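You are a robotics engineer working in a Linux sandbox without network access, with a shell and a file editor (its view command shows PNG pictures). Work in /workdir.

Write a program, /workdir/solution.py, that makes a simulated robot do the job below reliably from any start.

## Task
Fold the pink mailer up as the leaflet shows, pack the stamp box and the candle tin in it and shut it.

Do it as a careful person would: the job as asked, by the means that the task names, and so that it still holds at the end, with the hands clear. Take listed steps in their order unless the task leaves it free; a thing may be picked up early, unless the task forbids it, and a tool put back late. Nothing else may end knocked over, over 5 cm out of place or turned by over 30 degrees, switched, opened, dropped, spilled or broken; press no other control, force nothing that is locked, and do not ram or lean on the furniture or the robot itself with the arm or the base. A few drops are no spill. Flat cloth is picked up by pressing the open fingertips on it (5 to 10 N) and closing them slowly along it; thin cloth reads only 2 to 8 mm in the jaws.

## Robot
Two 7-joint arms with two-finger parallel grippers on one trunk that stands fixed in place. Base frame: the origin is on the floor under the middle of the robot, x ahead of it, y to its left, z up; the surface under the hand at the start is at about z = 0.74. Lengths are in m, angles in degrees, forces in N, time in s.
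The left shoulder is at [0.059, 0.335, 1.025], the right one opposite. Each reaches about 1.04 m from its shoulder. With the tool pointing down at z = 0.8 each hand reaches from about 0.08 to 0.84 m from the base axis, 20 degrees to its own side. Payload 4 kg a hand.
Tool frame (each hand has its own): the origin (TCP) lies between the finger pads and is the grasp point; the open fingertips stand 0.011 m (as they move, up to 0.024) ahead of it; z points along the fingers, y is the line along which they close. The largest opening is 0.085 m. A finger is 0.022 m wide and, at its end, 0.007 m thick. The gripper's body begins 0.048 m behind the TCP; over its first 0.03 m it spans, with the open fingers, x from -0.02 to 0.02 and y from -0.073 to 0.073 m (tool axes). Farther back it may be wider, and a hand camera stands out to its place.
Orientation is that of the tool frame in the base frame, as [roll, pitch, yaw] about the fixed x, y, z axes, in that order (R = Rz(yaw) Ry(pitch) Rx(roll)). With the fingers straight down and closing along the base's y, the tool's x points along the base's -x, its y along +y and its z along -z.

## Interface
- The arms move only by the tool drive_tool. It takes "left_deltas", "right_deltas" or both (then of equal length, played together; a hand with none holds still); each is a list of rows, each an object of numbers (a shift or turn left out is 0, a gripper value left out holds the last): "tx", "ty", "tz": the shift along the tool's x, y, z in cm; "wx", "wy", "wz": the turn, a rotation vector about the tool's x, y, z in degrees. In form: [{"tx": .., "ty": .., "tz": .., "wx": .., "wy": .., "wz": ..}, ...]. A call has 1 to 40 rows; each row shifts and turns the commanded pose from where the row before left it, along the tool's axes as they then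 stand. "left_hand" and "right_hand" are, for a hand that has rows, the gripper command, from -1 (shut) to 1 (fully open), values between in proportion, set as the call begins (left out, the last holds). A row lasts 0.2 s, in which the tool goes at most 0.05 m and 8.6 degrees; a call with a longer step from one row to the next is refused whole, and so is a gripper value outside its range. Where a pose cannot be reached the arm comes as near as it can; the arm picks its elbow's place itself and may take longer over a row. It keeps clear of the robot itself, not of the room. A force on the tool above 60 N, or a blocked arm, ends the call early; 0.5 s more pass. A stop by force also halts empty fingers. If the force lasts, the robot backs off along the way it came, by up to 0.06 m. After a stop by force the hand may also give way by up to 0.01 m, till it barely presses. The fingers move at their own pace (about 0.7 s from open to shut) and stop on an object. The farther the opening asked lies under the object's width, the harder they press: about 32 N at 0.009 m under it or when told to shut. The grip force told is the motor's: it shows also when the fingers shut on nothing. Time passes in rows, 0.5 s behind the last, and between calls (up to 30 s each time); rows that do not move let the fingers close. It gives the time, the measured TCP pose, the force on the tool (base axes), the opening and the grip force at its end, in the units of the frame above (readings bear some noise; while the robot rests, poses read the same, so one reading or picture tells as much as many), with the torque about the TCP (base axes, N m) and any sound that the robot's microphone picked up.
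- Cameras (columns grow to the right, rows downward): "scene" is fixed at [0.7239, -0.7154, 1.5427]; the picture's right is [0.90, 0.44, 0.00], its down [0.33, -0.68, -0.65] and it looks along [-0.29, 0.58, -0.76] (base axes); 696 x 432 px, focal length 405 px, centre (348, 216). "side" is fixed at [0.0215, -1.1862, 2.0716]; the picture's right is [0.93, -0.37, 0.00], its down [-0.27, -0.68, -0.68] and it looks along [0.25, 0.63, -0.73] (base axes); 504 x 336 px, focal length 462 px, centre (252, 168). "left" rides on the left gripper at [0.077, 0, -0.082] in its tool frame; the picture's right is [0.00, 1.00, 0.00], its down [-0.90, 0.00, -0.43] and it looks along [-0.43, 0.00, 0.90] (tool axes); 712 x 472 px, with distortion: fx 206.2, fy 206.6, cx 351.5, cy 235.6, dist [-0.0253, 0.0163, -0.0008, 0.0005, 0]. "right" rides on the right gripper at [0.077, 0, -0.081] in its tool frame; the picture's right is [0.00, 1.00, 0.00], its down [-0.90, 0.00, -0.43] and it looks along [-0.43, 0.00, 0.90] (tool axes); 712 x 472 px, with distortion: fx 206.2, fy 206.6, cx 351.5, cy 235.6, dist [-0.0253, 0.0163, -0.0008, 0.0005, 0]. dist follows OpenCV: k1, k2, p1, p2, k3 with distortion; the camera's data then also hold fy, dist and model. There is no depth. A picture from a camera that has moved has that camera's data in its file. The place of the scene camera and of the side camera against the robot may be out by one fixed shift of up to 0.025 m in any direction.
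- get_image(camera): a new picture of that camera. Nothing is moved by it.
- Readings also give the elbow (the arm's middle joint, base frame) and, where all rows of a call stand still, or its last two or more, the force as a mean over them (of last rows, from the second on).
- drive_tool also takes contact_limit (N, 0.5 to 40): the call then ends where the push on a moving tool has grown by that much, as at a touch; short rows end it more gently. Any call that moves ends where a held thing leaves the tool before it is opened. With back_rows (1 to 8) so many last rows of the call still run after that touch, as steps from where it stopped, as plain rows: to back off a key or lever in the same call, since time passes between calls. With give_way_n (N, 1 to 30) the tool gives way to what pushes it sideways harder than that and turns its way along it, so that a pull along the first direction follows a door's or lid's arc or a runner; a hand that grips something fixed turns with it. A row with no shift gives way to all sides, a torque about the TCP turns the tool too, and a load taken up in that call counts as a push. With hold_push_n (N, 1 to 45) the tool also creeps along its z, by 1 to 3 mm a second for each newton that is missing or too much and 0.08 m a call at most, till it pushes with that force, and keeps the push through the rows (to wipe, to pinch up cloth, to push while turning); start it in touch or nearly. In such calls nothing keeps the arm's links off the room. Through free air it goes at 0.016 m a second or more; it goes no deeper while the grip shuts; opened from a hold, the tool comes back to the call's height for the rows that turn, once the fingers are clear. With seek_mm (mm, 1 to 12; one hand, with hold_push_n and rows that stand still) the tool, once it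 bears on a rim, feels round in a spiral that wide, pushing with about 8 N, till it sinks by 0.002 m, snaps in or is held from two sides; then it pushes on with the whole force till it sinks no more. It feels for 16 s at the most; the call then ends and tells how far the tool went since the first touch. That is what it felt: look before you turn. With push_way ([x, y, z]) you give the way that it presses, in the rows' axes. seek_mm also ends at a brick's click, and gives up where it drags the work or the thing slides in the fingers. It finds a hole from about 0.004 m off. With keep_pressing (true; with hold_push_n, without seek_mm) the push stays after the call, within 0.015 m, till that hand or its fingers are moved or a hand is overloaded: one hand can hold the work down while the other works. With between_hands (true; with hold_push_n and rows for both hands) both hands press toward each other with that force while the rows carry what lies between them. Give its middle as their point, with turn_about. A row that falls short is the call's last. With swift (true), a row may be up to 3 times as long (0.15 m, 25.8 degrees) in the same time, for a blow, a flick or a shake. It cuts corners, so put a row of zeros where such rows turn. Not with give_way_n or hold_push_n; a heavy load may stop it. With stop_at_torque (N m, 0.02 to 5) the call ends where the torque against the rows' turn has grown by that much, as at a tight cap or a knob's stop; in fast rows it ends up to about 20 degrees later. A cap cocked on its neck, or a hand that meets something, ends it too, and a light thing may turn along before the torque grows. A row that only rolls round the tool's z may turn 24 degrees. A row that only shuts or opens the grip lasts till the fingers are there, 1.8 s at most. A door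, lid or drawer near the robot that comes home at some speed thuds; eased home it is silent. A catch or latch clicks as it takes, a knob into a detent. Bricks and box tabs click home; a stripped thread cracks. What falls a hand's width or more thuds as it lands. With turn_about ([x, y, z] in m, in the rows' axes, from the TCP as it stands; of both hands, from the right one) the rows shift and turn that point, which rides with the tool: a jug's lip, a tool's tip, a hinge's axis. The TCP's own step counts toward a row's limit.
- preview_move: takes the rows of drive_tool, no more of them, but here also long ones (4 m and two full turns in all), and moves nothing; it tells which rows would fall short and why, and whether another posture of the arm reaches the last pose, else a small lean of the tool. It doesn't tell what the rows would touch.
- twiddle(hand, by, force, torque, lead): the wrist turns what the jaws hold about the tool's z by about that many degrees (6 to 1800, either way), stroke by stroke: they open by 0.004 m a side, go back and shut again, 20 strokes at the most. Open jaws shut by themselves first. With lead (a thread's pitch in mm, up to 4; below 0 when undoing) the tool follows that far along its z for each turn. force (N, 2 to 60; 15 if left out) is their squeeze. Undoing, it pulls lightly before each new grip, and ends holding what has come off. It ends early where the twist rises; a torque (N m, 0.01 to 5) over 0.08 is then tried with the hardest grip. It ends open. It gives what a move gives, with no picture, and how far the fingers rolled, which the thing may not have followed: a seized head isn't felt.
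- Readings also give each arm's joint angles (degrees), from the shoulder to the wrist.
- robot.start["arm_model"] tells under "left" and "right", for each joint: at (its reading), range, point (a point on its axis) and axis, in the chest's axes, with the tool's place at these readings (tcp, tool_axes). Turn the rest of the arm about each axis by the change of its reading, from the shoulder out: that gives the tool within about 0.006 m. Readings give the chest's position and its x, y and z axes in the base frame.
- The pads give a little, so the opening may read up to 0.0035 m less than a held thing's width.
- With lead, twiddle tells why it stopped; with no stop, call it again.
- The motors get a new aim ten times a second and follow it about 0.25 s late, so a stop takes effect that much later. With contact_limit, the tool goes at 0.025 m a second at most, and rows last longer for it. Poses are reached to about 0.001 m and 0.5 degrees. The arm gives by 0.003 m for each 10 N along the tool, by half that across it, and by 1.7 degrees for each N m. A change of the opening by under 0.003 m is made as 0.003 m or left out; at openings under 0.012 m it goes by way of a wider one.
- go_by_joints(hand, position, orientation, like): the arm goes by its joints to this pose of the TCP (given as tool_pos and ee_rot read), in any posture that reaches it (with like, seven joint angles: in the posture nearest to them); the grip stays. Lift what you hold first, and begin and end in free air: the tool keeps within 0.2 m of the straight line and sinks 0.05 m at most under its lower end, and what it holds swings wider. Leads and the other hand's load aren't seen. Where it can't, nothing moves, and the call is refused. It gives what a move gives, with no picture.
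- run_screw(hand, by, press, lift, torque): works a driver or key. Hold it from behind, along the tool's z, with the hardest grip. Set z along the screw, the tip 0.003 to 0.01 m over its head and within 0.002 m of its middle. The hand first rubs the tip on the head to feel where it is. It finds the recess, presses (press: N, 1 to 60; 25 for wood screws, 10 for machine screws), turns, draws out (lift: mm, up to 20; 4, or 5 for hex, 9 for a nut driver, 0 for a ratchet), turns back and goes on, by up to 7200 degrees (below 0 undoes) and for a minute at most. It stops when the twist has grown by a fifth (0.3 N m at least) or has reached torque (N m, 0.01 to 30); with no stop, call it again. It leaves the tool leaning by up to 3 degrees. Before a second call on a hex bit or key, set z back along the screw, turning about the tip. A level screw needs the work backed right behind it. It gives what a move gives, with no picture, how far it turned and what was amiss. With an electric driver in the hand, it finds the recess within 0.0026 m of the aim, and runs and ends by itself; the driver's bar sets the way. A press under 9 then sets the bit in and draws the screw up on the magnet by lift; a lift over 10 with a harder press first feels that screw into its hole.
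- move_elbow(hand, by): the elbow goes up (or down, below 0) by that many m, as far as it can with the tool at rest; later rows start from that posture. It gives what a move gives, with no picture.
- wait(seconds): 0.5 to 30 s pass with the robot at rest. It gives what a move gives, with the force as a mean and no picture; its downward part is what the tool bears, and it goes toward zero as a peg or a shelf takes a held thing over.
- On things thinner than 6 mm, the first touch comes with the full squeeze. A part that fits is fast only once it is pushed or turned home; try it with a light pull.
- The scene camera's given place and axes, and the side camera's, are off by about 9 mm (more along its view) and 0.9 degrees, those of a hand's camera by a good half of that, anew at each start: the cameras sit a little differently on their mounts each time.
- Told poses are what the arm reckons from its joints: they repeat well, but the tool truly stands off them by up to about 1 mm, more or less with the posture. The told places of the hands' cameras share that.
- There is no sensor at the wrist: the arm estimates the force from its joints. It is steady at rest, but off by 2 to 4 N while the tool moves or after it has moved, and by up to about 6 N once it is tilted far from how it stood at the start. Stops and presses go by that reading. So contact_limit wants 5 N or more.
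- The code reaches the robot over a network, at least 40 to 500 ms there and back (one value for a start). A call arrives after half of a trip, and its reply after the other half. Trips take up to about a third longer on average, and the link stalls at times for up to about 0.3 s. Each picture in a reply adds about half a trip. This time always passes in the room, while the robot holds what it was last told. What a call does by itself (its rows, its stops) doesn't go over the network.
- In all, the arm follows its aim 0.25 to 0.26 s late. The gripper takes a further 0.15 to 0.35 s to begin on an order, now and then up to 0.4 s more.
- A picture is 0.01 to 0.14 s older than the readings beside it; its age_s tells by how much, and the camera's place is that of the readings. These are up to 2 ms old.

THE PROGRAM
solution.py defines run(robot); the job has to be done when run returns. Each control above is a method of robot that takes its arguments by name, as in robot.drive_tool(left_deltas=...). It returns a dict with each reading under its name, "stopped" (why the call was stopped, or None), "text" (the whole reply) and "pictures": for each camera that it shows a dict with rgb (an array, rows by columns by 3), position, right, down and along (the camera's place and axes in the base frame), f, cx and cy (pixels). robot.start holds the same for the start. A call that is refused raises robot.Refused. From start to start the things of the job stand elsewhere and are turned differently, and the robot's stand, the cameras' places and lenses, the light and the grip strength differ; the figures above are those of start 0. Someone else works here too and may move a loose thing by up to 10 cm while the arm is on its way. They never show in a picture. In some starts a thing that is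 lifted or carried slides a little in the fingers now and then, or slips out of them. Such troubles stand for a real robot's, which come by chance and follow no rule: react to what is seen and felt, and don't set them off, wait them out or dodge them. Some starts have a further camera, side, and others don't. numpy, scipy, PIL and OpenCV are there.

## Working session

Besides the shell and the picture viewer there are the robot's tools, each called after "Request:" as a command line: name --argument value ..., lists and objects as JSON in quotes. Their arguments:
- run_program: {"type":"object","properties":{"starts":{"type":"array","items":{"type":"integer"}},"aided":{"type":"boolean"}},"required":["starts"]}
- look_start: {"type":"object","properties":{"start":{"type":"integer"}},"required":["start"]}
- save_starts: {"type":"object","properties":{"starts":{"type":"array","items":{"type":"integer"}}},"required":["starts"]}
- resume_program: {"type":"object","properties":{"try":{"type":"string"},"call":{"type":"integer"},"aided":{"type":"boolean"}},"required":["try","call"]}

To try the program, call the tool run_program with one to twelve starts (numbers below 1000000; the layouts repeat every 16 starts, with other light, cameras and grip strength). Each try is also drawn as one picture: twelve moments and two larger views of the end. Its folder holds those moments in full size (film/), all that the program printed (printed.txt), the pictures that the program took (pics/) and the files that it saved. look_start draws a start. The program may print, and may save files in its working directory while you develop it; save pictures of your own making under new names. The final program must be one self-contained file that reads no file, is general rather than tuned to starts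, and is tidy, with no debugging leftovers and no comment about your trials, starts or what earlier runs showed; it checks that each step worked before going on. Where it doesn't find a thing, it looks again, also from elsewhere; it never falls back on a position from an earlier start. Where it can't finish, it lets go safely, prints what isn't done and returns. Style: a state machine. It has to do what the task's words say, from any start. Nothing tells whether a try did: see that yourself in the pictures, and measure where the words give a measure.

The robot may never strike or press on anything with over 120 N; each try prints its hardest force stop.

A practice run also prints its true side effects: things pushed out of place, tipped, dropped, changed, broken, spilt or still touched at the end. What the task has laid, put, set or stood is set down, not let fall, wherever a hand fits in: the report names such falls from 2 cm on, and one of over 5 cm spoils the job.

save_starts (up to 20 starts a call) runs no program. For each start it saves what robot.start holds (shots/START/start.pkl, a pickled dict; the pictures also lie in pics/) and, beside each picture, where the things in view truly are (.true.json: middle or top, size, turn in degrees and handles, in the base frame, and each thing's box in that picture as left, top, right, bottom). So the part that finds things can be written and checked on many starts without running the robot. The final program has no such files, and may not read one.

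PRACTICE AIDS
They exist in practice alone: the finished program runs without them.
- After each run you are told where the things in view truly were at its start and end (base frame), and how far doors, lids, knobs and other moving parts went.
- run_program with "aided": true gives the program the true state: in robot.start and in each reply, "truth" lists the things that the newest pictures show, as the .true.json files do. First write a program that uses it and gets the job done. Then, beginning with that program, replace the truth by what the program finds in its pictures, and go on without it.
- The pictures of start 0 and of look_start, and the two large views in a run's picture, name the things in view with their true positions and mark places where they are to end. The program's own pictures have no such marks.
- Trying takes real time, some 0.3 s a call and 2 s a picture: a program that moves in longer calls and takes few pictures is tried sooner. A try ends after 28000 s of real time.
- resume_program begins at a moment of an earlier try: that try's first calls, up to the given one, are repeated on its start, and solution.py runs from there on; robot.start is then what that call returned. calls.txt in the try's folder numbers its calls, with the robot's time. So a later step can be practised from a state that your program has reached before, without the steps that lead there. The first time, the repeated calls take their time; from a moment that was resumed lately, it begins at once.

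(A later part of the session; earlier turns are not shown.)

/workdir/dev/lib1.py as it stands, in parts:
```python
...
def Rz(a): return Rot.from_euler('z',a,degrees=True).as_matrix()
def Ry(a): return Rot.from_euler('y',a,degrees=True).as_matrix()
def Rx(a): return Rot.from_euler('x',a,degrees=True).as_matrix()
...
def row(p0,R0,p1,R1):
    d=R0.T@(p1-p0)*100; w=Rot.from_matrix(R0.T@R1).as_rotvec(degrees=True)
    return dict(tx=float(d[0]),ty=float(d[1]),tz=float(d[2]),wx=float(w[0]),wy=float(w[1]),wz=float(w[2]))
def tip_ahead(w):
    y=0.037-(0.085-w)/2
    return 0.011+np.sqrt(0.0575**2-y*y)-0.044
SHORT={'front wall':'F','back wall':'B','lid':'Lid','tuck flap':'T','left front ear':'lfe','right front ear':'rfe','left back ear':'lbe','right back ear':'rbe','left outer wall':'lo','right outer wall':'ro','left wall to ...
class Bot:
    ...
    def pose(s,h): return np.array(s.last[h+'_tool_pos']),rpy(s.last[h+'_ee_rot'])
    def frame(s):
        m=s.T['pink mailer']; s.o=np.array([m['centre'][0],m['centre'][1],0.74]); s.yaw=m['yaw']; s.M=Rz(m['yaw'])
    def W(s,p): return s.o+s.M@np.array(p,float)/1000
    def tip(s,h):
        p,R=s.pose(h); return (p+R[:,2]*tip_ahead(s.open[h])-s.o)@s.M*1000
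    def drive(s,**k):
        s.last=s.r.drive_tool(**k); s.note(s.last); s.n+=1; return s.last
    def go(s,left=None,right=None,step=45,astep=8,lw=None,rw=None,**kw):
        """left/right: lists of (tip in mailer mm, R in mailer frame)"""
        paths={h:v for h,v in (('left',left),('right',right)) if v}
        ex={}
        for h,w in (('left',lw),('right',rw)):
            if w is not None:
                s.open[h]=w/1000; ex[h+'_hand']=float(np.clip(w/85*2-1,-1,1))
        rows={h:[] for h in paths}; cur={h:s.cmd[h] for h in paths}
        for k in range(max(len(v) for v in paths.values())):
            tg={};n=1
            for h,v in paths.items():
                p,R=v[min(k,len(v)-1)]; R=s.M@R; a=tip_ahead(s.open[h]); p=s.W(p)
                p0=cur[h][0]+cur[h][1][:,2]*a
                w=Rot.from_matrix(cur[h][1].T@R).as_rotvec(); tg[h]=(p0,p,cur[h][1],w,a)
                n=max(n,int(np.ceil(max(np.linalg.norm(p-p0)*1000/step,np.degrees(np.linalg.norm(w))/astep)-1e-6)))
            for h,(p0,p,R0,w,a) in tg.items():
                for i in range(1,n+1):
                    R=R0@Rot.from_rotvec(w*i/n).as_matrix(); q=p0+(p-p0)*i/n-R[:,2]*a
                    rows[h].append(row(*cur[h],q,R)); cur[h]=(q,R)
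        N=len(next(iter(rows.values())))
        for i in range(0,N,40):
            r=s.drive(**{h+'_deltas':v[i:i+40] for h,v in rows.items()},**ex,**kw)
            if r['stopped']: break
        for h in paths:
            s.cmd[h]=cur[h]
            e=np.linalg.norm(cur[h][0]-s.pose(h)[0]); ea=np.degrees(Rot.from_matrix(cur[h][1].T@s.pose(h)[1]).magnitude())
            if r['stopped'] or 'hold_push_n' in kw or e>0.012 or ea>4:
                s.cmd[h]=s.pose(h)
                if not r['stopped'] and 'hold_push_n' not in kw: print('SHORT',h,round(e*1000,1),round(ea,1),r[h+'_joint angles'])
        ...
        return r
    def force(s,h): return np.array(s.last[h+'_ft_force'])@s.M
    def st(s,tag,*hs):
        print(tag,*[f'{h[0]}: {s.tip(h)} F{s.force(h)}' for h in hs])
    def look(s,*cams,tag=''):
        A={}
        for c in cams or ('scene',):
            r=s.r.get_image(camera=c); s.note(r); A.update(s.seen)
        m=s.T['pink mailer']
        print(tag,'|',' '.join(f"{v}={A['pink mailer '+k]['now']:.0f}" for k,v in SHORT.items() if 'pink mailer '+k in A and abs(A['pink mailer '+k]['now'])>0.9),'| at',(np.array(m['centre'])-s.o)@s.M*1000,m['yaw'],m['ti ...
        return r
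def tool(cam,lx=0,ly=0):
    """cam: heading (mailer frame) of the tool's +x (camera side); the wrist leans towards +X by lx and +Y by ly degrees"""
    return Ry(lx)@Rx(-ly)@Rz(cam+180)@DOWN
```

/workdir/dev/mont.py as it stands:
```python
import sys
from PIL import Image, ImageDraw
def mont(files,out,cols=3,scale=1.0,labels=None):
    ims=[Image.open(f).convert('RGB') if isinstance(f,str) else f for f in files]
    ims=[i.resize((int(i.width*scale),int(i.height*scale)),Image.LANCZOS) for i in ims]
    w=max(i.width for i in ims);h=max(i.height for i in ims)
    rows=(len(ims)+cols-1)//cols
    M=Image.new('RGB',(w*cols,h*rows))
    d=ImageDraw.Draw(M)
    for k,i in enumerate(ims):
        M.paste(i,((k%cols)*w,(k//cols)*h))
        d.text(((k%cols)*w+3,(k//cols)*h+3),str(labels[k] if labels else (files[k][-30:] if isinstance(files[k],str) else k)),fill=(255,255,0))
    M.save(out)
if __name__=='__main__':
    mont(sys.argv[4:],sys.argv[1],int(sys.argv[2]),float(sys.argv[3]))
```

Request:
run_program --starts '[8]' --aided true

```text
start 8: the program ran to its end; ended at 14 s after 10 calls; force stops 0; side effects: none; picture: runs/004_start8/film.png
truly, at the start (base frame, m): pink mailer middle [0.417, -0.086, 0.741], turned -106.0 degrees; stamp box middle [0.545, -0.42, 0.751], turned -84.0 degrees; pink mailer inside top [0.421, -0.087, 0.743], turned -106.0 degrees; candle tin middle [0.482, 0.219, 0.753], turned 98.0 degrees; pink mailer left inner wall middle [0.472, 0.1, 0.741], turned to -0.0 degrees (shut 90.0, open 0.0); pink mailer left wall top middle [0.462, 0.067, 0.741], turned to -0.0 degrees (shut 90.0, open 0.0); pink mailer left back ear middle [0.527, -0.001, 0.741], turned to 0.0 degrees (shut 90.0, open 0.0); pink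 mailer left outer wall middle [0.453, 0.034, 0.741], turned to -0.0 degrees (shut 90.0, open 0.0); pink mailer left lid wing middle [0.605, -0.032, 0.741], turned to 0.0 degrees (shut 90.0, open 0.0); pink mailer left front ear middle [0.371, 0.045, 0.741], turned to -0.0 degrees (shut 90.0, open 0.0); pink mailer back wall middle [0.497, -0.11, 0.741], turned to -0.0 degrees (shut 90.0, open 0.0); pink mailer right lid wing middle [0.545, -0.233, 0.741], turned to 0.0 degrees (shut 90.0, open 0.0); pink mailer right inner wall middle [0.363, -0.272, 0.741], turned to -0.0 degrees (shut 90.0, open 0.0); pink mailer lid middle [0.575, -0.133, 0.741], turned to -0.0 degrees (shut 90.0, open 0.0); pink mailer right back ear middle [0.464, -0.217, 0.741], turned to 0.0 degrees (shut 90.0, open 0.0); pink mailer right wall top middle [0.372, -0.24, 0.741], turned to -0.0 degrees (shut 90.0, open 0.0)
truly, at the end (base frame, m): pink mailer middle [0.454, -0.061, 0.741], turned -102.0 degrees; stamp box middle [0.545, -0.42, 0.751], turned -84.0 degrees; pink mailer inside top [0.458, -0.062, 0.743], turned -102.0 degrees; candle tin middle [0.482, 0.219, 0.753], turned 98.0 degrees; pink mailer back wall middle [0.535, -0.078, 0.741], turned to -0.0 degrees (shut 90.0, open 0.0); pink mailer left back ear middle [0.557, 0.032, 0.742], turned to 0.0 degrees (shut 90.0, open 0.0); pink mailer left outer wall middle [0.479, 0.061, 0.742], turned to 0.0 degrees (shut 90.0, open 0.0); pink mailer front wall middle [0.373, -0.045, 0.742], turned to 0.0 degrees (shut 90.0, open 0.0); pink mailer left wall top middle [0.486, 0.095, 0.742], turned to 0.0 degrees (shut 90.0, open 0.0); pink mailer lid middle [0.615, -0.095, 0.742], turned to 0.0 degrees (shut 90.0, open 0.0); pink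 mailer left front ear middle [0.397, 0.065, 0.742], turned to 0.0 degrees (shut 90.0, open 0.0); pink mailer left lid wing middle [0.636, 0.008, 0.742], turned to 0.0 degrees (shut 90.0, open 0.0); pink mailer right back ear middle [0.511, -0.188, 0.742], turned to 0.0 degrees (shut 90.0, open 0.0); pink mailer right outer wall middle [0.428, -0.184, 0.742], turned to 0.0 degrees (shut 90.0, open 0.0); pink mailer left inner wall middle [0.493, 0.128, 0.742], turned to 0.0 degrees (shut 90.0, open 0.0); pink mailer right front ear middle [0.351, -0.155, 0.742], turned to 0.0 degrees (shut 90.0, open 0.0)
truly, parts that move: pink mailer left inner wall turns from 90 (shut) to 0 (open) degrees: -0 at the start, -0 to -0 on the way, 0 at the end; pink mailer left wall top turns from 90 (shut) to 0 (open) degrees: -0 at the start, -0 to -0 on the way, 0 at the end; pink mailer left back ear turns from 90 (shut) to 0 (open) degrees: 0 at the start, 0 to 0 on the way, 0 at the end; pink mailer left outer wall turns from 90 (shut) to 0 (open) degrees: -0 at the start, -0 to -0 on the way, 0 at the end; pink mailer left lid wing turns from 90 (shut) to 0 (open) degrees: 0 at the start, 0 to 0 on the way, 0 at the end; pink mailer left front ear turns from 90 (shut) to 0 (open) degrees: -0 at the start, -0 to -0 on the way, 0 at the end; pink mailer back wall turns from 90 (shut) to 0 (open) degrees: -0 at the start, -0 to -0 on the way, -0 at the end; pink mailer right lid wing turns from 90 (shut) to 0 (open) degrees: 0 at the start, 0 to 0 on the way, 0 at the end
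above r: [-0.3 20.2 14. ] F[0.8 0.1 0.9]
touch r: [-0.1 20.4  2.7] F[ 0.5 -0.1  2. ]
time: 5.7
left_tool_pos: [0.5357, 0.0908, 0.9847]
left_ee_rot: [180.0, 0.0, -179.9]
left_ft_force: [-0.2, 0.1, -0.4]
left_torque: [-0.04, 0.01, -0.01]
left_width: 0.0851
left_grip_force: 0.0
left_joint angles: [10.3, 36.4, -30.3, 71.5, 18.0, 76.6, 140.1]
left_elbow: [0.3041, 0.2921, 1.3651]
right_tool_pos: [0.4366, -0.0915, 0.7557]
right_ee_rot: [-180.0, 0.0, 163.9]
right_ft_force: [-0.2, -0.5, 2.0]
right_torque: [0.16, -0.03, 0.02]
right_width: 0.0805
right_grip_force: 0.6
right_joint angles: [75.6, 73.2, 81.9, 108.4, -76.3, 77.3, -166.1]
right_elbow: [0.171, 0.059, 1.14]
right joints allow a turn about the tool's z of: [10.0, -360.0]
chest position: [-0.0, -0.0001, 1.0249]
chest axes: [[1.0, 0.0, 0.0], [0.0, 1.0, 0.0], [0.0, 0.0, 1.0]]
stopped in row 9 (right hand): the force on the tool changed by as much as was asked; the commanded pose now lies on the row's line, as far along as the tool got
zero r: [-0.1 20.4  2.7] F[0.6 0.2 1.7]
+2 r: [-0.2 20.4  2.6] F[ 1.  -0.5  5. ]
zero r: [-0.2 20.4  2.6] F[ 1.  -0.5  5. ]
moved r: [-69.8  59.7   2.3] F[ 3.  -2.1  4.6]
 |  | at [-34.2  28.7   1. ] -102.0 0
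 |  | at [-34.2  28.7   1. ] -102.0 0
```

```bash
cd /workdir; cat >> dev/lib1.py <<'E'
def angles(b,tag=''):
    A=b.seen; m=b.T['pink mailer']
    print(tag,'|',' '.join(f"{v}={A['pink mailer '+k]['now']:.0f}" for k,v in SHORT.items() if 'pink mailer '+k in A and abs(A['pink mailer '+k]['now'])>0.9),'| at',(np.array(m['centre'])-b.o)@b.M*1000,m['yaw'],m['tilt'])
E
cat dev/lib1.py > solution.py; cat >> solution.py <<'E'
def run(robot):
    b=Bot(robot); b.frame()
    R=tool(-60,0,0)
    b.go(left=[(np.array([-330,0,250]),tool(-90))])
    b.go(right=[((0,45,200),R),((0,45,15),R)],rw=80)
    r=b.go(right=[((0,45,-5),R)],contact_limit=6,step=2); b.st('touch','right')
    r=b.drive(right_deltas=[{}]*3,hold_push_n=10); b.st('hold','right')
    b.cmd['right']=b.pose('right'); z=b.tip('right')[2]
    y0=b.yaw
    o=np.array([0.44,0,0.74]); tgt=(o+Rz(-90)@[0,.045,0]-b.o)@b.M*1000; tgt[2]=z
    R2=Rz(-90-y0)@R
    b.go(right=[(tgt,R2)],step=10,astep=3,hold_push_n=10); b.st('moved','right'); angles(b)
    b.go(right=[(tgt+[0,0,60],R2)])
    b.look('scene','right'); b.frame(); print(b.o,b.yaw)
    # hold
    RL=tool(180,-25,15)
    RR=tool(0,0,0)
    b.go(right=[((60,-120,80),RR)],left=[((-70,30,100),RL)],lw=0,rw=0)
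    b.go(left=[((-70,30,10),RL)])
    b.go(left=[((-70,30,-5),RL)],contact_limit=6,step=2); b.st('touch','left')
    b.drive(left_deltas=[{}]*3,hold_push_n=20,keep_pressing=True); b.st('hold','left')
    b.cmd['left']=b.pose('left')
    b.go(right=[((50,-130,8),RR)]); b.st('above','right')
    b.go(right=[((50,-130,-5),RR)],contact_limit=6,step=1); b.st('touch','right')
    z=b.tip('right')[2]+0.4
    b.go(right=[((50,-130,z),RR)]); b.st('table','right')
    for y in (-124,-122,-121,-120,-119):
        b.go(right=[((50,y,z),RR)]); b.st('edge','right','left')
    b.look('scene','right')
    for a in (3,6,10,20,30,45):
        b.go(right=[((50,-51.5-7-60.5*np.cos(np.radians(a)),z+63*np.sin(np.radians(a))),RR)],step=3); b.st(f'a{a}','right'); angles(b)
    b.look('scene','right')
E
```

```text
(no output)
```

Request:
run_program --starts '[8]' --aided true

```text
start 8: the program ran to its end; ended at 40 s after 31 calls; force stops 0; side effects: none; picture: runs/005_start8/film.png
truly, at the start (base frame, m): pink mailer middle [0.417, -0.086, 0.741], turned -106.0 degrees; stamp box middle [0.545, -0.42, 0.751], turned -84.0 degrees; pink mailer inside top [0.421, -0.087, 0.743], turned -106.0 degrees; candle tin middle [0.482, 0.219, 0.753], turned 98.0 degrees; pink mailer left inner wall middle [0.472, 0.1, 0.741], turned to -0.0 degrees (shut 90.0, open 0.0); pink mailer left wall top middle [0.462, 0.067, 0.741], turned to -0.0 degrees (shut 90.0, open 0.0); pink mailer left back ear middle [0.527, -0.001, 0.741], turned to 0.0 degrees (shut 90.0, open 0.0); pink mailer left outer wall middle [0.453, 0.034, 0.741], turned to -0.0 degrees (shut 90.0, open 0.0); pink mailer left lid wing middle [0.605, -0.032, 0.741], turned to 0.0 degrees (shut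 90.0, open 0.0); pink mailer left front ear middle [0.371, 0.045, 0.741], turned to -0.0 degrees (shut 90.0, open 0.0); pink mailer back wall middle [0.497, -0.11, 0.741], turned to -0.0 degrees (shut 90.0, open 0.0); pink mailer right lid wing middle [0.545, -0.233, 0.741], turned to 0.0 degrees (shut 90.0, open 0.0); pink mailer right inner wall middle [0.363, -0.272, 0.741], turned to -0.0 degrees (shut 90.0, open 0.0); pink mailer lid middle [0.575, -0.133, 0.741], turned to -0.0 degrees (shut 90.0, open 0.0); pink mailer right back ear middle [0.464, -0.217, 0.741], turned to 0.0 degrees (shut 90.0, open 0.0); pink mailer right wall top middle [0.372, -0.24, 0.741], turned to -0.0 degrees (shut 90.0, open 0.0)
truly, at the end (base frame, m): pink mailer middle [0.448, -0.023, 0.742], turned -99.0 degrees; stamp box middle [0.545, -0.42, 0.751], turned -84.0 degrees; pink mailer inside top [0.452, -0.024, 0.743], turned -99.0 degrees; candle tin middle [0.483, 0.228, 0.753], turned 96.0 degrees; pink mailer front wall middle [0.366, -0.01, 0.742], turned to 0.0 degrees (shut 90.0, open 0.0); pink mailer right front ear middle [0.35, -0.122, 0.742], turned to 0.0 degrees (shut 90.0, open 0.0); pink mailer left outer wall middle [0.467, 0.101, 0.742], turned to 0.0 degrees (shut 90.0, open 0.0); pink mailer left wall top middle [0.472, 0.135, 0.742], turned to 0.0 degrees (shut 90.0, open 0.0); pink mailer left back ear middle [0.545, 0.076, 0.742], turned to 0.0 degrees (shut 90.0, open 0.0); pink mailer left inner wall middle [0.477, 0.169, 0.742], turned to 0.0 degrees (shut 90.0, open 0.0); pink mailer right outer wall middle [0.429, -0.146, 0.742], turned to 0.0 degrees (shut 90.0, open 0.0); pink mailer left front ear middle [0.384, 0.101, 0.742], turned to 0.0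 degrees (shut 90.0, open 0.0); pink mailer right wall top middle [0.423, -0.181, 0.742], turned to -0.0 degrees (shut 90.0, open 0.0); pink mailer back wall middle [0.53, -0.036, 0.742], turned to -0.0 degrees (shut 90.0, open 0.0); pink mailer right inner wall middle [0.418, -0.214, 0.742], turned to 0.0 degrees (shut 90.0, open 0.0); pink mailer left lid wing middle [0.626, 0.056, 0.742], turned to 0.1 degrees (shut 90.0, open 0.0)
truly, parts that move: pink mailer left inner wall turns from 90 (shut) to 0 (open) degrees: -0 at the start, -0 to -0 on the way, 0 at the end; pink mailer left wall top turns from 90 (shut) to 0 (open) degrees: -0 at the start, -0 to -0 on the way, 0 at the end; pink mailer left back ear turns from 90 (shut) to 0 (open) degrees: 0 at the start, 0 to 0 on the way, 0 at the end; pink mailer left outer wall turns from 90 (shut) to 0 (open) degrees: -0 at the start, -0 to -0 on the way, 0 at the end; pink mailer left lid wing turns from 90 (shut) to 0 (open) degrees: 0 at the start, 0 to 0.1 on the way, 0.1 at the end; pink mailer left front ear turns from 90 (shut) to 0 (open) degrees: -0 at the start, -0 to -0 on the way, 0 at the end; pink mailer back wall turns from 90 (shut) to 0 (open) degrees: -0 at the start, -0 to -0 on the way, -0 at the end; pink mailer right lid wing turns from 90 (shut) to 0 (open) degrees: 0 at the start, 0 to 0 on the way, 0 at the end
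touch r: [-0.5 45.   2.7] F[ 1.2 -0.3  2.1]
hold r: [-0.6 45.   2. ] F[ 2.  -2.4  9.5]
moved r: [-99.7  43.8   2. ] F[ 5.8 -0.7  9.3]
 |  | at [-68.6  10.5   1. ] -99.0 0
STOP stopped in row 2 (right hand): the held thing left the tool; the commanded pose is now the measured one
 |  | at [-68.6  10.5   2. ] -99.0 0
[ 0.4 -0.   0.7] -99.0
SHORT left 70.6 27.6 [-9.7, 97.5, -133.8, 87.6, 85.0, 117.4, 175.0]
SHORT right 46.0 12.6 [69.1, 34.3, 37.6, 111.1, -29.4, 44.7, -126.4]
SHORT left 141.7 27.1 [-9.7, 97.7, -133.6, 87.8, 85.0, 117.3, 175.5]
SHORT left 149.0 27.1 [-9.7, 99.0, -134.0, 88.5, 85.5, 117.4, 175.3]
touch l: [-126.7   21.9  131.6] F[-0.3  0.2 -0.3]
hold l: [-120.    19.4  114.2] F[-0.1  0.6  0. ]
above r: [  50.2 -129.4    7.6] F[ 0.9  0.6 -0.3]
touch r: [  50.1 -130.3   -0.3] F[1.  0.1 1.3]
table r: [  49.3 -129.4   -0.1] F[ 1.5 -0.1  0.2]
edge r: [  50.1 -123.4   -0.4] F[ 1.1 -0.7 -0.2] l: [-115.3   17.4  100.9] F[ 0.5 -0.1  0.2]
edge r: [  50.2 -121.5   -0.2] F[ 1.4 -1.5 -0.6] l: [-115.4   17.4  100.9] F[0.3 0.  0.2]
edge r: [  49.7 -120.7   -0.4] F[ 1.6 -1.6 -0.5] l: [-115.3   17.4  100.9] F[0.5 0.1 0.1]
edge r: [  50.  -119.2   -0.4] F[ 1.3 -1.5 -0.4] l: [-115.3   17.4  100.9] F[0.5 0.1 0.1]
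edge r: [  50.  -119.2   -0.4] F[ 1.2 -1.5 -0.4] l: [-115.3   17.4  100.9] F[ 0.5 -0.1  0.2]
 |  | at [-0.2  1.   2. ] -99.0 0
a3 r: [  49.3 -118.4    2.8] F[ 1.4 -1.1 -0.8]
 |  | at [-0.3  2.   2. ] -99.0 0
a6 r: [  49.4 -118.4    6.5] F[ 1.3 -0.9 -1.2]
 |  | at [-0.3  2.   2. ] -99.0 0
a10 r: [  49.6 -118.    10.3] F[ 1.2 -0.7 -1. ]
 |  | at [-0.3  2.   2. ] -99.0 0
a20 r: [  49.6 -115.3   21.3] F[ 2.1 -0.5 -0.9]
 |  | at [-0.3  2.   2. ] -99.0 0
a30 r: [  49.5 -110.2   31.8] F[ 1.5 -0.9 -0.6]
 |  | at [-0.3  2.   2. ] -99.0 0
a45 r: [  49.9 -101.1   44.6] F[ 1.5 -1.4 -0.6]
 |  | at [-0.3  2.   2. ] -99.0 0
 |  | at [-0.3  2.   2. ] -99.0 0
```

```bash
cd /workdir; ls runs/005_start8/film runs/005_start8/pics | tr '\n' ' '; python3 dev/mont.py dev/m.png 2 1 $(ls runs/005_start8/pics/*scene.png | tail -1) $(ls runs/005_start8/pics/*right.png | tail -2 | head -1)
```

```text
runs/005_start8/film: 00_0s.png 01_5s.png 02_12s.png 03_13s.png 04_19s.png 05_26s.png 06_26s.png 07_31s.png 08_31s.png 09_37s.png 10_39s.png 11_40s.png  runs/005_start8/pics: 000_left.json 000_left.png 000_right.json 000_right.png 000_scene.json 000_scene.png 000_side.json 000_side.png 009_scene.json 009_scene.png 010_right.json 010_right.png 027_scene.json 027_scene.png 028_right.json 028_right.png 036_scene.json 036_scene.png 037_right.json 037_right.png 
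```

View /workdir/dev/m.png

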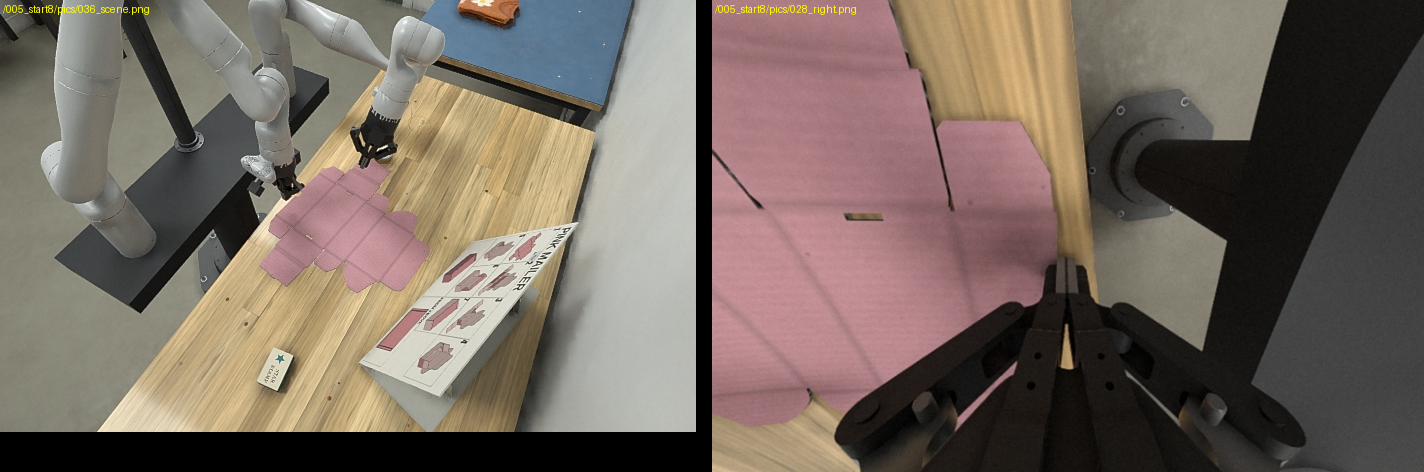

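View /workdir/runs/005_start8/film.png

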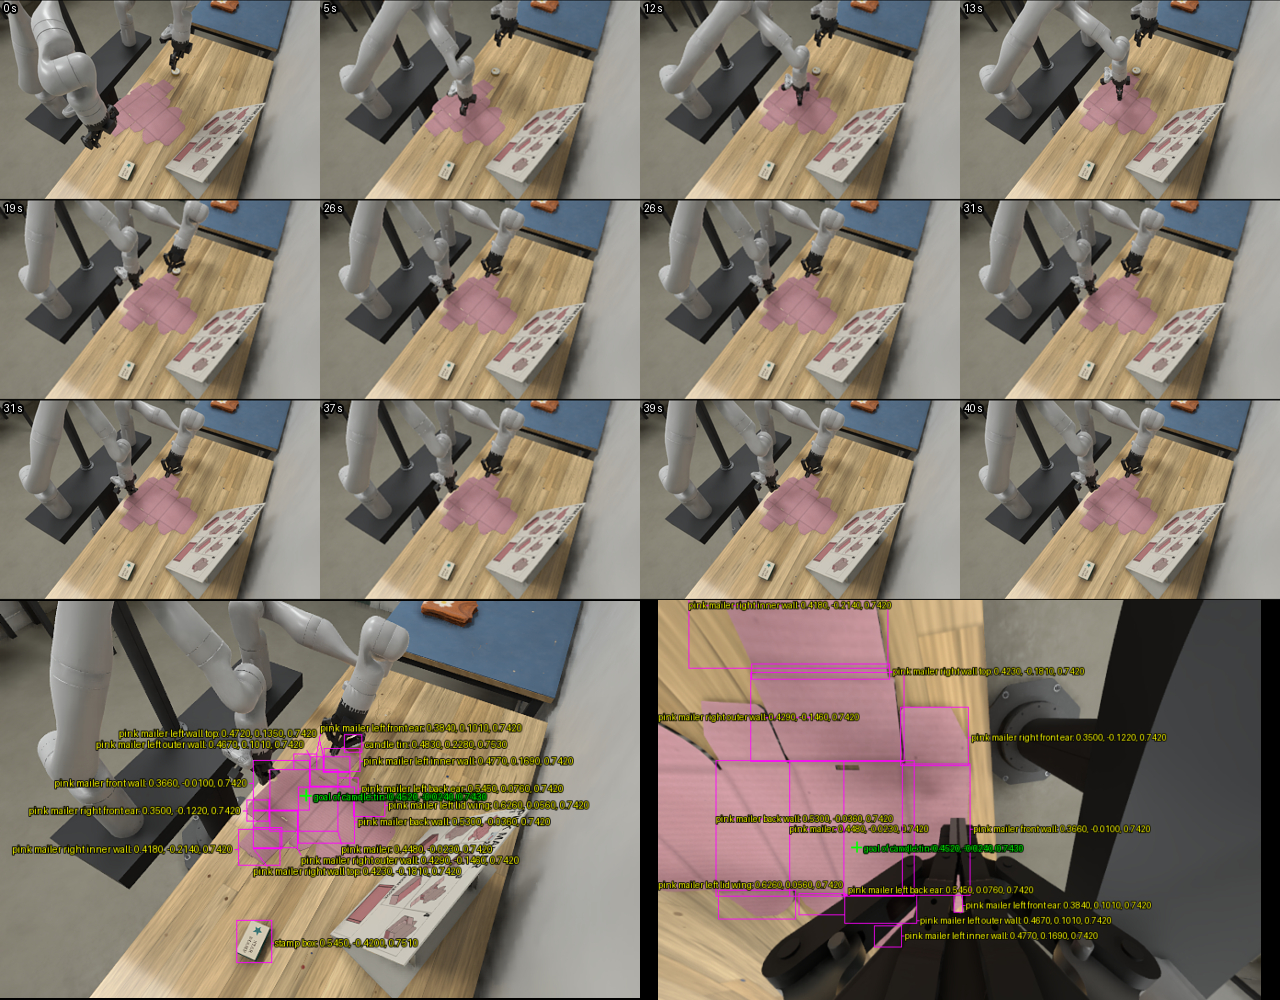

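```bash
cd /workdir; python3 - <<'E'
s=open('dev/lib1.py').read()
a=s.index("    def go(s,"); b=s.index("        N=len(next(iter")
s=s[:a]+'''    def go(s,left=None,right=None,step=45,astep=8,lw=None,rw=None,**kw):
        """left/right: lists of (x,y,z,heading,lx,ly), tip in mailer mm"""
        paths={h:v for h,v in (('left',left),('right',right)) if v}
        ex={}
        for h,w in (('left',lw),('right',rw)):
            if w is not None:
                s.open[h]=w/1000; ex[h+'_hand']=float(np.clip(w/85*2-1,-1,1))
        rows={h:[] for h in paths}; cur={h:s.cmd[h] for h in paths}
        q0={h:s.state(h) for h in paths}
        for k in range(max(len(v) for v in paths.values())):
            tg={};n=1
            for h,v in paths.items():
                q=np.array(v[min(k,len(v)-1)],float); d=q-q0[h]; tg[h]=q
                n=max(n,int(np.ceil(max(np.linalg.norm(d[:3])/step,np.linalg.norm(d[3:])/astep)-1e-6)))
            for h,q1 in tg.items():
                for i in range(1,n+1):
                    q=q0[h]+(q1-q0[h])*i/n; R=s.M@tool(*q[3:]); p=s.W(q[:3])-R[:,2]*tip_ahead(s.open[h])
                    rows[h].append(row(*cur[h],p,R)); cur[h]=(p,R)
                q0[h]=q1
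        for h in paths: s.head[h]=q0[h][3]+s.yaw
'''+s[b:]
s=s.replace("    def force(s,h)",'''    def state(s,h):
        p,R=s.cmd[h]; R=s.M.T@R; up=-R[:,2]
        ly=np.degrees(np.arcsin(up[1])); lx=np.degrees(np.arctan2(up[0],up[2]))
        x=(Ry(lx)@Rx(-ly)).T@R[:,0]; hd=np.degrees(np.arctan2(x[1],x[0])); ref=s.head[h]-s.yaw
        return np.r_[(p-s.o)@s.M*1000+R[:,2]*tip_ahead(s.open[h])*1000,ref+(hd-ref+180)%360-180,lx,ly]
    def force(s,h)''')
s=s.replace("        s.T={}\n","""        s.T={}; s.head={}
        for h in ('left','right'):
            x=s.cmd[h][1][:,0]; s.head[h]=(np.degrees(np.arctan2(x[1],x[0]))+210)%360-210
""")
open('dev/lib1.py','w').write(s)
E
cat dev/lib1.py > solution.py; cat >> solution.py <<'E'
def run(robot):
    b=Bot(robot); b.frame()
    L=(180,-25,0); R=(0,0,0)
    b.go(left=[(-200,0,250,180,0,0)],right=[(150,-100,200,0,0,0)],lw=0,rw=0)
    b.look('scene','left','right')
    b.go(left=[(-110,20,100,*L),(-110,20,10,*L)],right=[(50,-130,80,*R)])
    b.go(left=[(-110,20,-5,*L)],contact_limit=6,step=2); b.st('touch','left')
    b.drive(left_deltas=[{}]*3,hold_push_n=20,keep_pressing=True); b.st('hold','left')
    b.cmd['left']=b.pose('left')
    b.go(right=[(50,-130,8,*R)]); b.st('above','right')
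    b.go(right=[(50,-130,-5,*R)],contact_limit=6,step=1); b.st('touch','right')
    z=b.tip('right')[2]+0.6
    b.go(right=[(50,-130,z,*R)]); b.st('table','right')
    for y in (-124,-122,-121,-120,-119):
        b.go(right=[(50,y,z,*R)]); b.st('edge','right','left')
    for a in (3,6,10,20,30,45):
        b.go(right=[(50,-51.5-7-60.5*np.cos(np.radians(a)),z+63*np.sin(np.radians(a)),*R)],step=3); b.st(f'a{a}','right'); angles(b)
    b.look('scene','right')
    print(b.last['text'])
E
```

```text
(no output)
```

Request:
run_program --starts '[7]' --aided true

```text
start 7: the program ran to its end; ended at 30 s after 23 calls; force stops 0; side effects: order box left side is still touched; picture: runs/006_start7/film.png
truly, at the start (base frame, m): pink mailer middle [0.481, 0.04, 0.741], turned -74.0 degrees; stamp box middle [0.653, -0.24, 0.751], turned 98.0 degrees; pink mailer inside top [0.485, 0.042, 0.743], turned -74.0 degrees; candle tin middle [0.374, 0.282, 0.753], turned 38.0 degrees; pink mailer left inner wall middle [0.426, 0.226, 0.741], turned to -0.0 degrees (shut 90.0, open 0.0); pink mailer left wall top middle [0.436, 0.194, 0.741], turned to -0.0 degrees (shut 90.0, open 0.0); pink mailer left back ear middle [0.527, 0.171, 0.741], turned to 0.0 degrees (shut 90.0, open 0.0); pink mailer left outer wall middle [0.446, 0.16, 0.741], turned to -0.0 degrees (shut 90.0, open 0.0); pink mailer left lid wing middle [0.609, 0.187, 0.741], turned to 0.0 degrees (shut 90.0, open 0.0); pink mailer left front ear middle [0.371, 0.126, 0.741], turned to -0.0 degrees (shut 90.0, open 0.0); pink mailer back wall middle [0.56, 0.064, 0.741], turned to -0.0 degrees (shut 90.0, open 0.0); pink mailer lid middle [0.639, 0.087, 0.741], turned to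 -0.0 degrees (shut 90.0, open 0.0); pink mailer tuck flap middle [0.713, 0.109, 0.741], turned to -0.0 degrees (shut 90.0, open 0.0); pink mailer front wall middle [0.401, 0.017, 0.741], turned to 0.0 degrees (shut 90.0, open 0.0)
truly, at the end (base frame, m): pink mailer middle [0.482, 0.039, 0.742], turned -74.0 degrees; stamp box middle [0.653, -0.24, 0.751], turned 98.0 degrees; pink mailer inside top [0.486, 0.04, 0.743], turned -74.0 degrees; candle tin middle [0.374, 0.282, 0.753], turned 38.0 degrees; pink mailer left outer wall middle [0.447, 0.159, 0.741], turned to -0.0 degrees (shut 90.0, open 0.0); pink mailer left wall top middle [0.437, 0.192, 0.741], turned to 0.1 degrees (shut 90.0, open 0.0); pink mailer left back ear middle [0.529, 0.17, 0.742], turned to 0.0 degrees (shut 90.0, open 0.0); pink mailer left inner wall middle [0.428, 0.225, 0.742], turned to -0.0 degrees (shut 90.0, open 0.0); pink mailer front wall middle [0.403, 0.015, 0.742], turned to 0.0 degrees (shut 90.0, open 0.0); pink mailer right front ear middle [0.435, -0.092, 0.742], turned to -0.0 degrees (shut 90.0, open 0.0); pink mailer left front ear middle [0.372, 0.124, 0.742], turned to 0.0 degrees (shut 90.0, open 0.0); pink mailer back wall middle [0.562, 0.062, 0.742], turned to 0.0 degrees (shut 90.0, open 0.0); pink mailer right outer wall middle [0.517, -0.081, 0.742], turned to -0.0 degrees (shut 90.0, open 0.0); pink mailer left lid wing middle [0.61, 0.186, 0.742], turned to 0.0 degrees (shut 90.0, open 0.0); pink mailer right wall top middle [0.527, -0.115, 0.742], turned to -0.0 degrees (shut 90.0, open 0.0); pink mailer lid middle [0.64, 0.085, 0.742], turned to -0.0 degrees (shut 90.0, open 0.0)
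truly, parts that move: pink mailer left inner wall turns from 90 (shut) to 0 (open) degrees: -0 at the start, -0 to -0 on the way, -0 at the end; pink mailer left wall top turns from 90 (shut) to 0 (open) degrees: -0 at the start, -0 to 0.1 on the way, 0.1 at the end; pink mailer left back ear turns from 90 (shut) to 0 (open) degrees: 0 at the start, 0 to 0 on the way, 0 at the end; pink mailer left outer wall turns from 90 (shut) to 0 (open) degrees: -0 at the start, -0 to -0 on the way, -0 at the end; pink mailer left lid wing turns from 90 (shut) to 0 (open) degrees: 0 at the start, 0 to 0 on the way, 0 at the end; pink mailer left front ear turns from 90 (shut) to 0 (open) degrees: -0 at the start, -0 to -0 on the way, 0 at the end; pink mailer back wall turns from 90 (shut) to 0 (open) degrees: -0 at the start, -0 to -0 on the way, 0 at the end; pink mailer lid turns from 90 (shut) to 0 (open) degrees: -0 at the start, -0 to -0 on the way, -0 at the end
 |  | at [0. 0. 1.] -74.0 0
touch l: [-110.    19.2    7.1] F[ 1.2 -0.4  0.5]
hold l: [-108.    19.9    6.4] F[-6.  -2.9 18.6]
above r: [  49.4 -129.3   10.2] F[-0.3 -1.1  1.2]
touch r: [  49.3 -129.1   -0.5] F[ 0.  -1.   4.3]
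table r: [  49.4 -129.6    3. ] F[-1.  -0.5  1.8]
edge r: [  49.1 -123.7    2.6] F[-0.7  0.6  1.8] l: [-107.8   20.     6.4] F[-5.4 -2.8 18.6]
edge r: [  49.7 -122.1    2.8] F[-0.9  1.2  2.9] l: [-107.8   20.     6.4] F[-5.5 -2.9 18.5]
edge r: [  49.7 -120.9    3. ] F[-0.   1.   2.7] l: [-107.7   20.     6.4] F[-5.4 -2.8 18.5]
edge r: [  49.8 -119.8    1.9] F[0.5 1.2 2.4] l: [-107.7   20.     6.4] F[-5.4 -2.8 18.7]
edge r: [  50.2 -118.6    2. ] F[-0.4  1.4  1.9] l: [-107.7   20.     6.4] F[-5.3 -2.9 18.6]
a3 r: [  49.4 -118.8    5.5] F[-0.8  0.6  1.5]
 |  | at [1.2 0.7 2. ] -74.0 0
a6 r: [  49.8 -118.     8.4] F[-0.7 -0.5  1. ]
 |  | at [1.2 0.7 2. ] -74.0 0
a10 r: [  48.8 -117.7   13. ] F[-1.6  0.1 -0.1]
 |  | at [1.2 0.7 2. ] -74.0 0
a20 r: [  49.4 -115.2   24.5] F[-0.9  1.8  0.9]
 |  | at [1.2 0.7 2. ] -74.0 0
a30 r: [  49.6 -111.    34.1] F[-1.4  1.   0.1]
 |  | at [1.2 0.7 2. ] -74.0 0
a45 r: [  50.2 -101.1   47.6] F[-1.9  0.2  1.7]
 |  | at [1.2 0.7 2. ] -74.0 0
 |  | at [1.2 0.7 2. ] -74.0 0
time: 29.9
left_tool_pos: [0.4679, 0.1586, 0.7684]
left_ee_rot: [179.6, 24.9, 105.5]
left_ft_force: [-3.9, 4.2, 18.5]
left_still pressing with: 20
left_torque: [0.43, 0.2, 0.09]
left_width: 0.0
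left_grip_force: 13.1
left_joint angles: [-14.2, 45.1, -30.0, 119.9, -13.6, 9.4, -98.5]
left_elbow: [0.3449, 0.4078, 1.3241]
right_tool_pos: [0.3977, -0.0362, 0.8118]
right_ee_rot: [180.0, 0.2, -74.4]
right_ft_force: [-0.3, 1.9, 1.7]
right_torque: [-0.27, -0.13, 0.09]
right_width: 0.0
right_grip_force: 18.1
right_joint angles: [29.3, 37.7, -17.0, 104.1, 15.7, 40.4, -129.2]
right_elbow: [0.2858, -0.2099, 1.359]
right joints allow a turn about the tool's z of: [120.0, -350.0]
chest position: [-0.0004, 0.0001, 1.0248]
chest axes: [[1.0, 0.0, 0.0004], [0.0, 1.0, 0.0], [-0.0004, 0.0, 1.0]]
```

```bash
cd /workdir; cat dev/lib1.py > solution.py; cat >> solution.py <<'E'
def run(robot):
    b=Bot(robot); b.T['pink mailer']=dict(centre=[0.482,0.039,0.742],yaw=-74,tilt=0); b.frame()
    b.head['right']=-74; b.head['left']=106
    R=(0,0,0)
    print(robot.preview_move(right_deltas=[{'tz':0.1}]))
    b.st('start','right')
    for i in range(2): b.drive(right_deltas=[{}]); b.st('zero','right')
    for d in (.1,.1,.1,.1,-.1,-.1,-.1,-.1): b.drive(right_deltas=[{'tz':d}]); b.st(d,'right')
    b.last=robot.wait(seconds=2); b.st('wait','right')
    b.drive(right_deltas=[{'tz':.1}]*20,contact_limit=6); b.st('touch','right')
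    for i in range(2): b.drive(right_deltas=[{}]); b.st('zero','right')
    for d in (.1,.1,.1,.1,-.1,-.1,-.1,-.1,-.1,-.1): b.drive(right_deltas=[{'tz':d}]); b.st(d,'right')
    b.drive(right_deltas=[{}]*3,hold_push_n=5); b.st('hold5','right')
    b.drive(right_deltas=[{}]); b.st('zero','right')
    for i in range(14):
        b.drive(right_deltas=[{'ty':-.1}]); b.st('in','right')
    angles(b)
    for i in range(6):
        b.drive(right_deltas=[{'tz':-.2}]); b.st('up','right'); angles(b)
E
```

```text
(no output)
```

Request:
resume_program --try "runs/006_start7" --call 8 --aided true

```text
start 7: the program ran to its end; ended at 56 s after 47 calls; force stops 0; side effects: order box left side is still touched; picture: runs/007_start7/film.png
truly, at the start (base frame, m): pink mailer middle [0.481, 0.04, 0.741], turned -74.0 degrees; stamp box middle [0.653, -0.24, 0.751], turned 98.0 degrees; pink mailer inside top [0.485, 0.042, 0.743], turned -74.0 degrees; candle tin middle [0.374, 0.282, 0.753], turned 38.0 degrees; pink mailer left inner wall middle [0.426, 0.226, 0.741], turned to -0.0 degrees (shut 90.0, open 0.0); pink mailer left wall top middle [0.436, 0.194, 0.741], turned to -0.0 degrees (shut 90.0, open 0.0); pink mailer left back ear middle [0.527, 0.171, 0.741], turned to 0.0 degrees (shut 90.0, open 0.0); pink mailer left outer wall middle [0.446, 0.16, 0.741], turned to -0.0 degrees (shut 90.0, open 0.0); pink mailer left lid wing middle [0.609, 0.187, 0.741], turned to 0.0 degrees (shut 90.0, open 0.0); pink mailer left front ear middle [0.371, 0.126, 0.741], turned to -0.0 degrees (shut 90.0, open 0.0); pink mailer back wall middle [0.56, 0.064, 0.741], turned to -0.0 degrees (shut 90.0, open 0.0); pink mailer lid middle [0.639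, 0.087, 0.741], turned to -0.0 degrees (shut 90.0, open 0.0); pink mailer tuck flap middle [0.713, 0.109, 0.741], turned to -0.0 degrees (shut 90.0, open 0.0); pink mailer front wall middle [0.401, 0.017, 0.741], turned to 0.0 degrees (shut 90.0, open 0.0)
truly, at the end (base frame, m): pink mailer middle [0.484, 0.038, 0.742], turned -73.0 degrees; stamp box middle [0.653, -0.24, 0.751], turned 98.0 degrees; pink mailer inside top [0.488, 0.039, 0.743], turned -73.0 degrees; candle tin middle [0.374, 0.282, 0.753], turned 38.0 degrees; pink mailer left outer wall middle [0.448, 0.158, 0.741], turned to -0.0 degrees (shut 90.0, open 0.0); pink mailer left wall top middle [0.438, 0.191, 0.741], turned to 0.1 degrees (shut 90.0, open 0.0); pink mailer front wall middle [0.405, 0.014, 0.742], turned to 0.4 degrees (shut 90.0, open 0.0); pink mailer left back ear middle [0.529, 0.169, 0.742], turned to 0.5 degrees (shut 90.0, open 0.0); pink mailer left inner wall middle [0.428, 0.223, 0.742], turned to -0.0 degrees (shut 90.0, open 0.0); pink mailer right front ear middle [0.439, -0.093, 0.742], turned to -0.0 degrees (shut 90.0, open 0.0); pink mailer left front ear middle [0.373, 0.122, 0.742], turned to 0.4 degrees (shut 90.0, open 0.0); pink mailer back wall middle [0.564, 0.062, 0.742], turned to 0.0 degrees (shut 90.0, open 0.0); pink mailer right outer wall middle [0.52, -0.082, 0.742], turned to -0.0 degrees (shut 90.0, open 0.0); pink mailer left lid wing middle [0.611, 0.186, 0.742], turned to 0.5 degrees (shut 90.0, open 0.0); pink mailer right wall top middle [0.531, -0.115, 0.742], turned to -0.0 degrees (shut 90.0, open 0.0); pink mailer lid middle [0.642, 0.086, 0.742], turned to -0.0 degrees (shut 90.0, open 0.0)
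truly, parts that move: pink mailer left inner wall turns from 90 (shut) to 0 (open) degrees: -0 at the start, -0 to -0 on the way, -0 at the end; pink mailer left wall top turns from 90 (shut) to 0 (open) degrees: -0 at the start, -0 to 0.1 on the way, 0.1 at the end; pink mailer left back ear turns from 90 (shut) to 0 (open) degrees: 0 at the start, 0 to 0.5 on the way, 0.5 at the end; pink mailer left outer wall turns from 90 (shut) to 0 (open) degrees: -0 at the start, -0 to 0.1 on the way, -0 at the end; pink mailer left lid wing turns from 90 (shut) to 0 (open) degrees: 0 at the start, 0 to 0.5 on the way, 0.5 at the end; pink mailer left front ear turns from 90 (shut) to 0 (open) degrees: -0 at the start, -0 to 0.4 on the way, 0.4 at the end; pink mailer back wall turns from 90 (shut) to 0 (open) degrees: -0 at the start, -0 to -0 on the way, 0 at the end; pink mailer lid turns from 90 (shut) to 0 (open) degrees: -0 at the start, -0 to -0 on the way, -0 at the end
pen': [90.0, 0.0]}], 'pictures': {}}
start r: [  48.2 -130.1   10.4] F[-0.3 -1.1  1.2]
zero r: [  48.3 -130.3   10.2] F[-0.2 -1.4  1.2]
zero r: [  48.2 -130.2   10.3] F[-0.2 -1.4  1.2]
0.1 r: [  48.3 -130.4    9.1] F[-0.5 -1.2  1.2]
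0.1 r: [  48.1 -130.8    8.5] F[-0.5 -1.2  1. ]
0.1 r: [  49.  -130.5    7.5] F[-0.3 -1.   1. ]
0.1 r: [  48.2 -130.2    6.5] F[ 0.2 -1.3  0.9]
-0.1 r: [  48.1 -130.4    7.9] F[-0.2 -1.   0.7]
-0.1 r: [  48.1 -130.5    8.3] F[-0.5 -0.4  1. ]
-0.1 r: [  48.  -130.6    8.8] F[-0.1  0.3  1.1]
-0.1 r: [  48.9 -130.4    9.9] F[-1.   1.2  0.5]
wait r: [  48.8 -130.6   10. ] F[-0.9  1.2  0.5]
touch r: [  48.1 -130.6   -0.4] F[-0.2  0.4  0.9]
zero r: [  48.1 -130.6   -0.2] F[-0.2  0.3  0.7]
zero r: [  48.1 -130.6   -0.2] F[-0.1  0.3  0.7]
0.1 r: [  48.2 -130.3   -0.4] F[-0.1  0.4  3.2]
0.1 r: [  48.2 -130.3   -0.4] F[0.3 0.2 5.6]
0.1 r: [  48.2 -130.3   -0.4] F[ 0.5 -0.3  7.9]
0.1 r: [  48.1 -130.3   -0.4] F[ 0.8 -0.9 10.1]
-0.1 r: [  48.1 -130.3   -0.4] F[ 0.6 -0.4  7.9]
-0.1 r: [  48.2 -130.3   -0.4] F[0.3 0.2 5.7]
-0.1 r: [  48.2 -130.3   -0.4] F[0.1 0.6 3.7]
-0.1 r: [  48.2 -130.8   -0.4] F[0.1 0.5 1.1]
-0.1 r: [  49.  -130.5    1.2] F[-0.8  0.   1.6]
-0.1 r: [  48.7 -130.5    1.2] F[-2.2  1.3  1.1]
hold5 r: [  48.7 -130.7   -0.4] F[-1.1 -0.3  3.7]
zero r: [  48.7 -130.7   -0.4] F[-1.1  0.1  4. ]
in r: [  48.7 -130.7   -0.4] F[-1.3 -1.9  4.6]
in r: [  48.3 -129.7   -0.3] F[-0.9 -2.3  4.6]
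in r: [  48.2 -127.8   -0.3] F[-1.1 -2.2  5. ]
in r: [  48.1 -127.6   -0.3] F[-0.8 -2.2  4.9]
in r: [  48.1 -125.9   -0.4] F[-0.9 -2.9  5.2]
in r: [  48.1 -125.7   -0.4] F[-0.7 -3.1  5.1]
in r: [  48.1 -124.1   -0.2] F[-1.4 -2.   5. ]
in r: [  48.1 -124.1   -0.2] F[-1.4 -2.   5. ]
in r: [  48.4 -122.6   -0.2] F[-1.8 -2.2  4.7]
in r: [  48.1 -121.4   -0.4] F[-1.3 -2.1  4.6]
in r: [  48.2 -119.9   -0.4] F[-1.2 -2.9  4.3]
in r: [  48.2 -119.9   -0.4] F[-1.  -2.9  4.7]
in r: [  48.4 -119.5   -0.4] F[-0.9 -4.9  5.2]
in r: [  48.7 -119.    -0.3] F[-0.1 -6.7  5.9]
 |  | at [1.2 0.7 1. ] -74.0 0
up r: [  49.2 -118.6   -0.2] F[-0.8 -4.5  3. ]
 |  | at [1.2 0.7 2. ] -73.0 0
up r: [  49.3 -117.9    1. ] F[-0.1 -2.8  0.4]
 |  | at [1.5 1.6 2. ] -73.0 0
up r: [  47.8 -116.1    4. ] F[-0.4  0.4  1.5]
 |  | at [1.5 1.6 2. ] -73.0 0
up r: [  48.5 -115.8    6.7] F[-0.5  0.1  1.7]
 |  | at [1.5 1.6 2. ] -73.0 0
up r: [  48.7 -116.3    9.2] F[-0.5  0.1  1. ]
 |  | at [1.5 1.6 2. ] -73.0 0
up r: [  48.7 -116.6   10.2] F[-0.9 -0.4  0.8]
 |  | at [1.5 1.6 2. ] -73.0 0
```

```bash
cd /workdir
cat dev/lib1.py > solution.py; cat >> solution.py <<'E'
def run(robot):
    b=Bot(robot); b.frame()
    L=(180,-20,15); R=(90,0,0)
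    b.go(left=[(-200,0,250,180,0,0)],right=[(150,-100,200,90,0,0)],lw=0,rw=0)
    b.look('scene','left','right')
    b.go(left=[(-20,30,100,*L),(-20,30,10,*L)],right=[(40,-140,80,*R)])
    b.go(left=[(-20,30,-5,*L)],contact_limit=6,step=2); b.st('touch','left')
    b.drive(left_deltas=[{}]*3,hold_push_n=35,keep_pressing=True); b.st('hold','left')
    b.cmd['left']=b.pose('left')
    for R,half in [((-90,0,0),11),((0,0,0),7)]:
      for pen in (2,5):
        b.go(right=[(40,-135,30,*R),(40,-135,8,*R)])
        b.go(right=[(40,-135,-5,*R)],contact_limit=6,step=1); b.st('touch','right')
        z=b.tip('right')[2]
        y=-114.4-half+pen
        b.go(right=[(40,y,z,*R)],step=3); b.st('edge','right')
        for a in (1,2,4,8,15):
            b.go(right=[(40,y+63-63*np.cos(np.radians(a)),z+63*np.sin(np.radians(a)),*R)],step=1); b.st(f'a{a}','right'); angles(b)
        if pen==2: b.look('right')
        b.go(right=[(40,-135,30,*R)])
E
```

```text
(no output)
```

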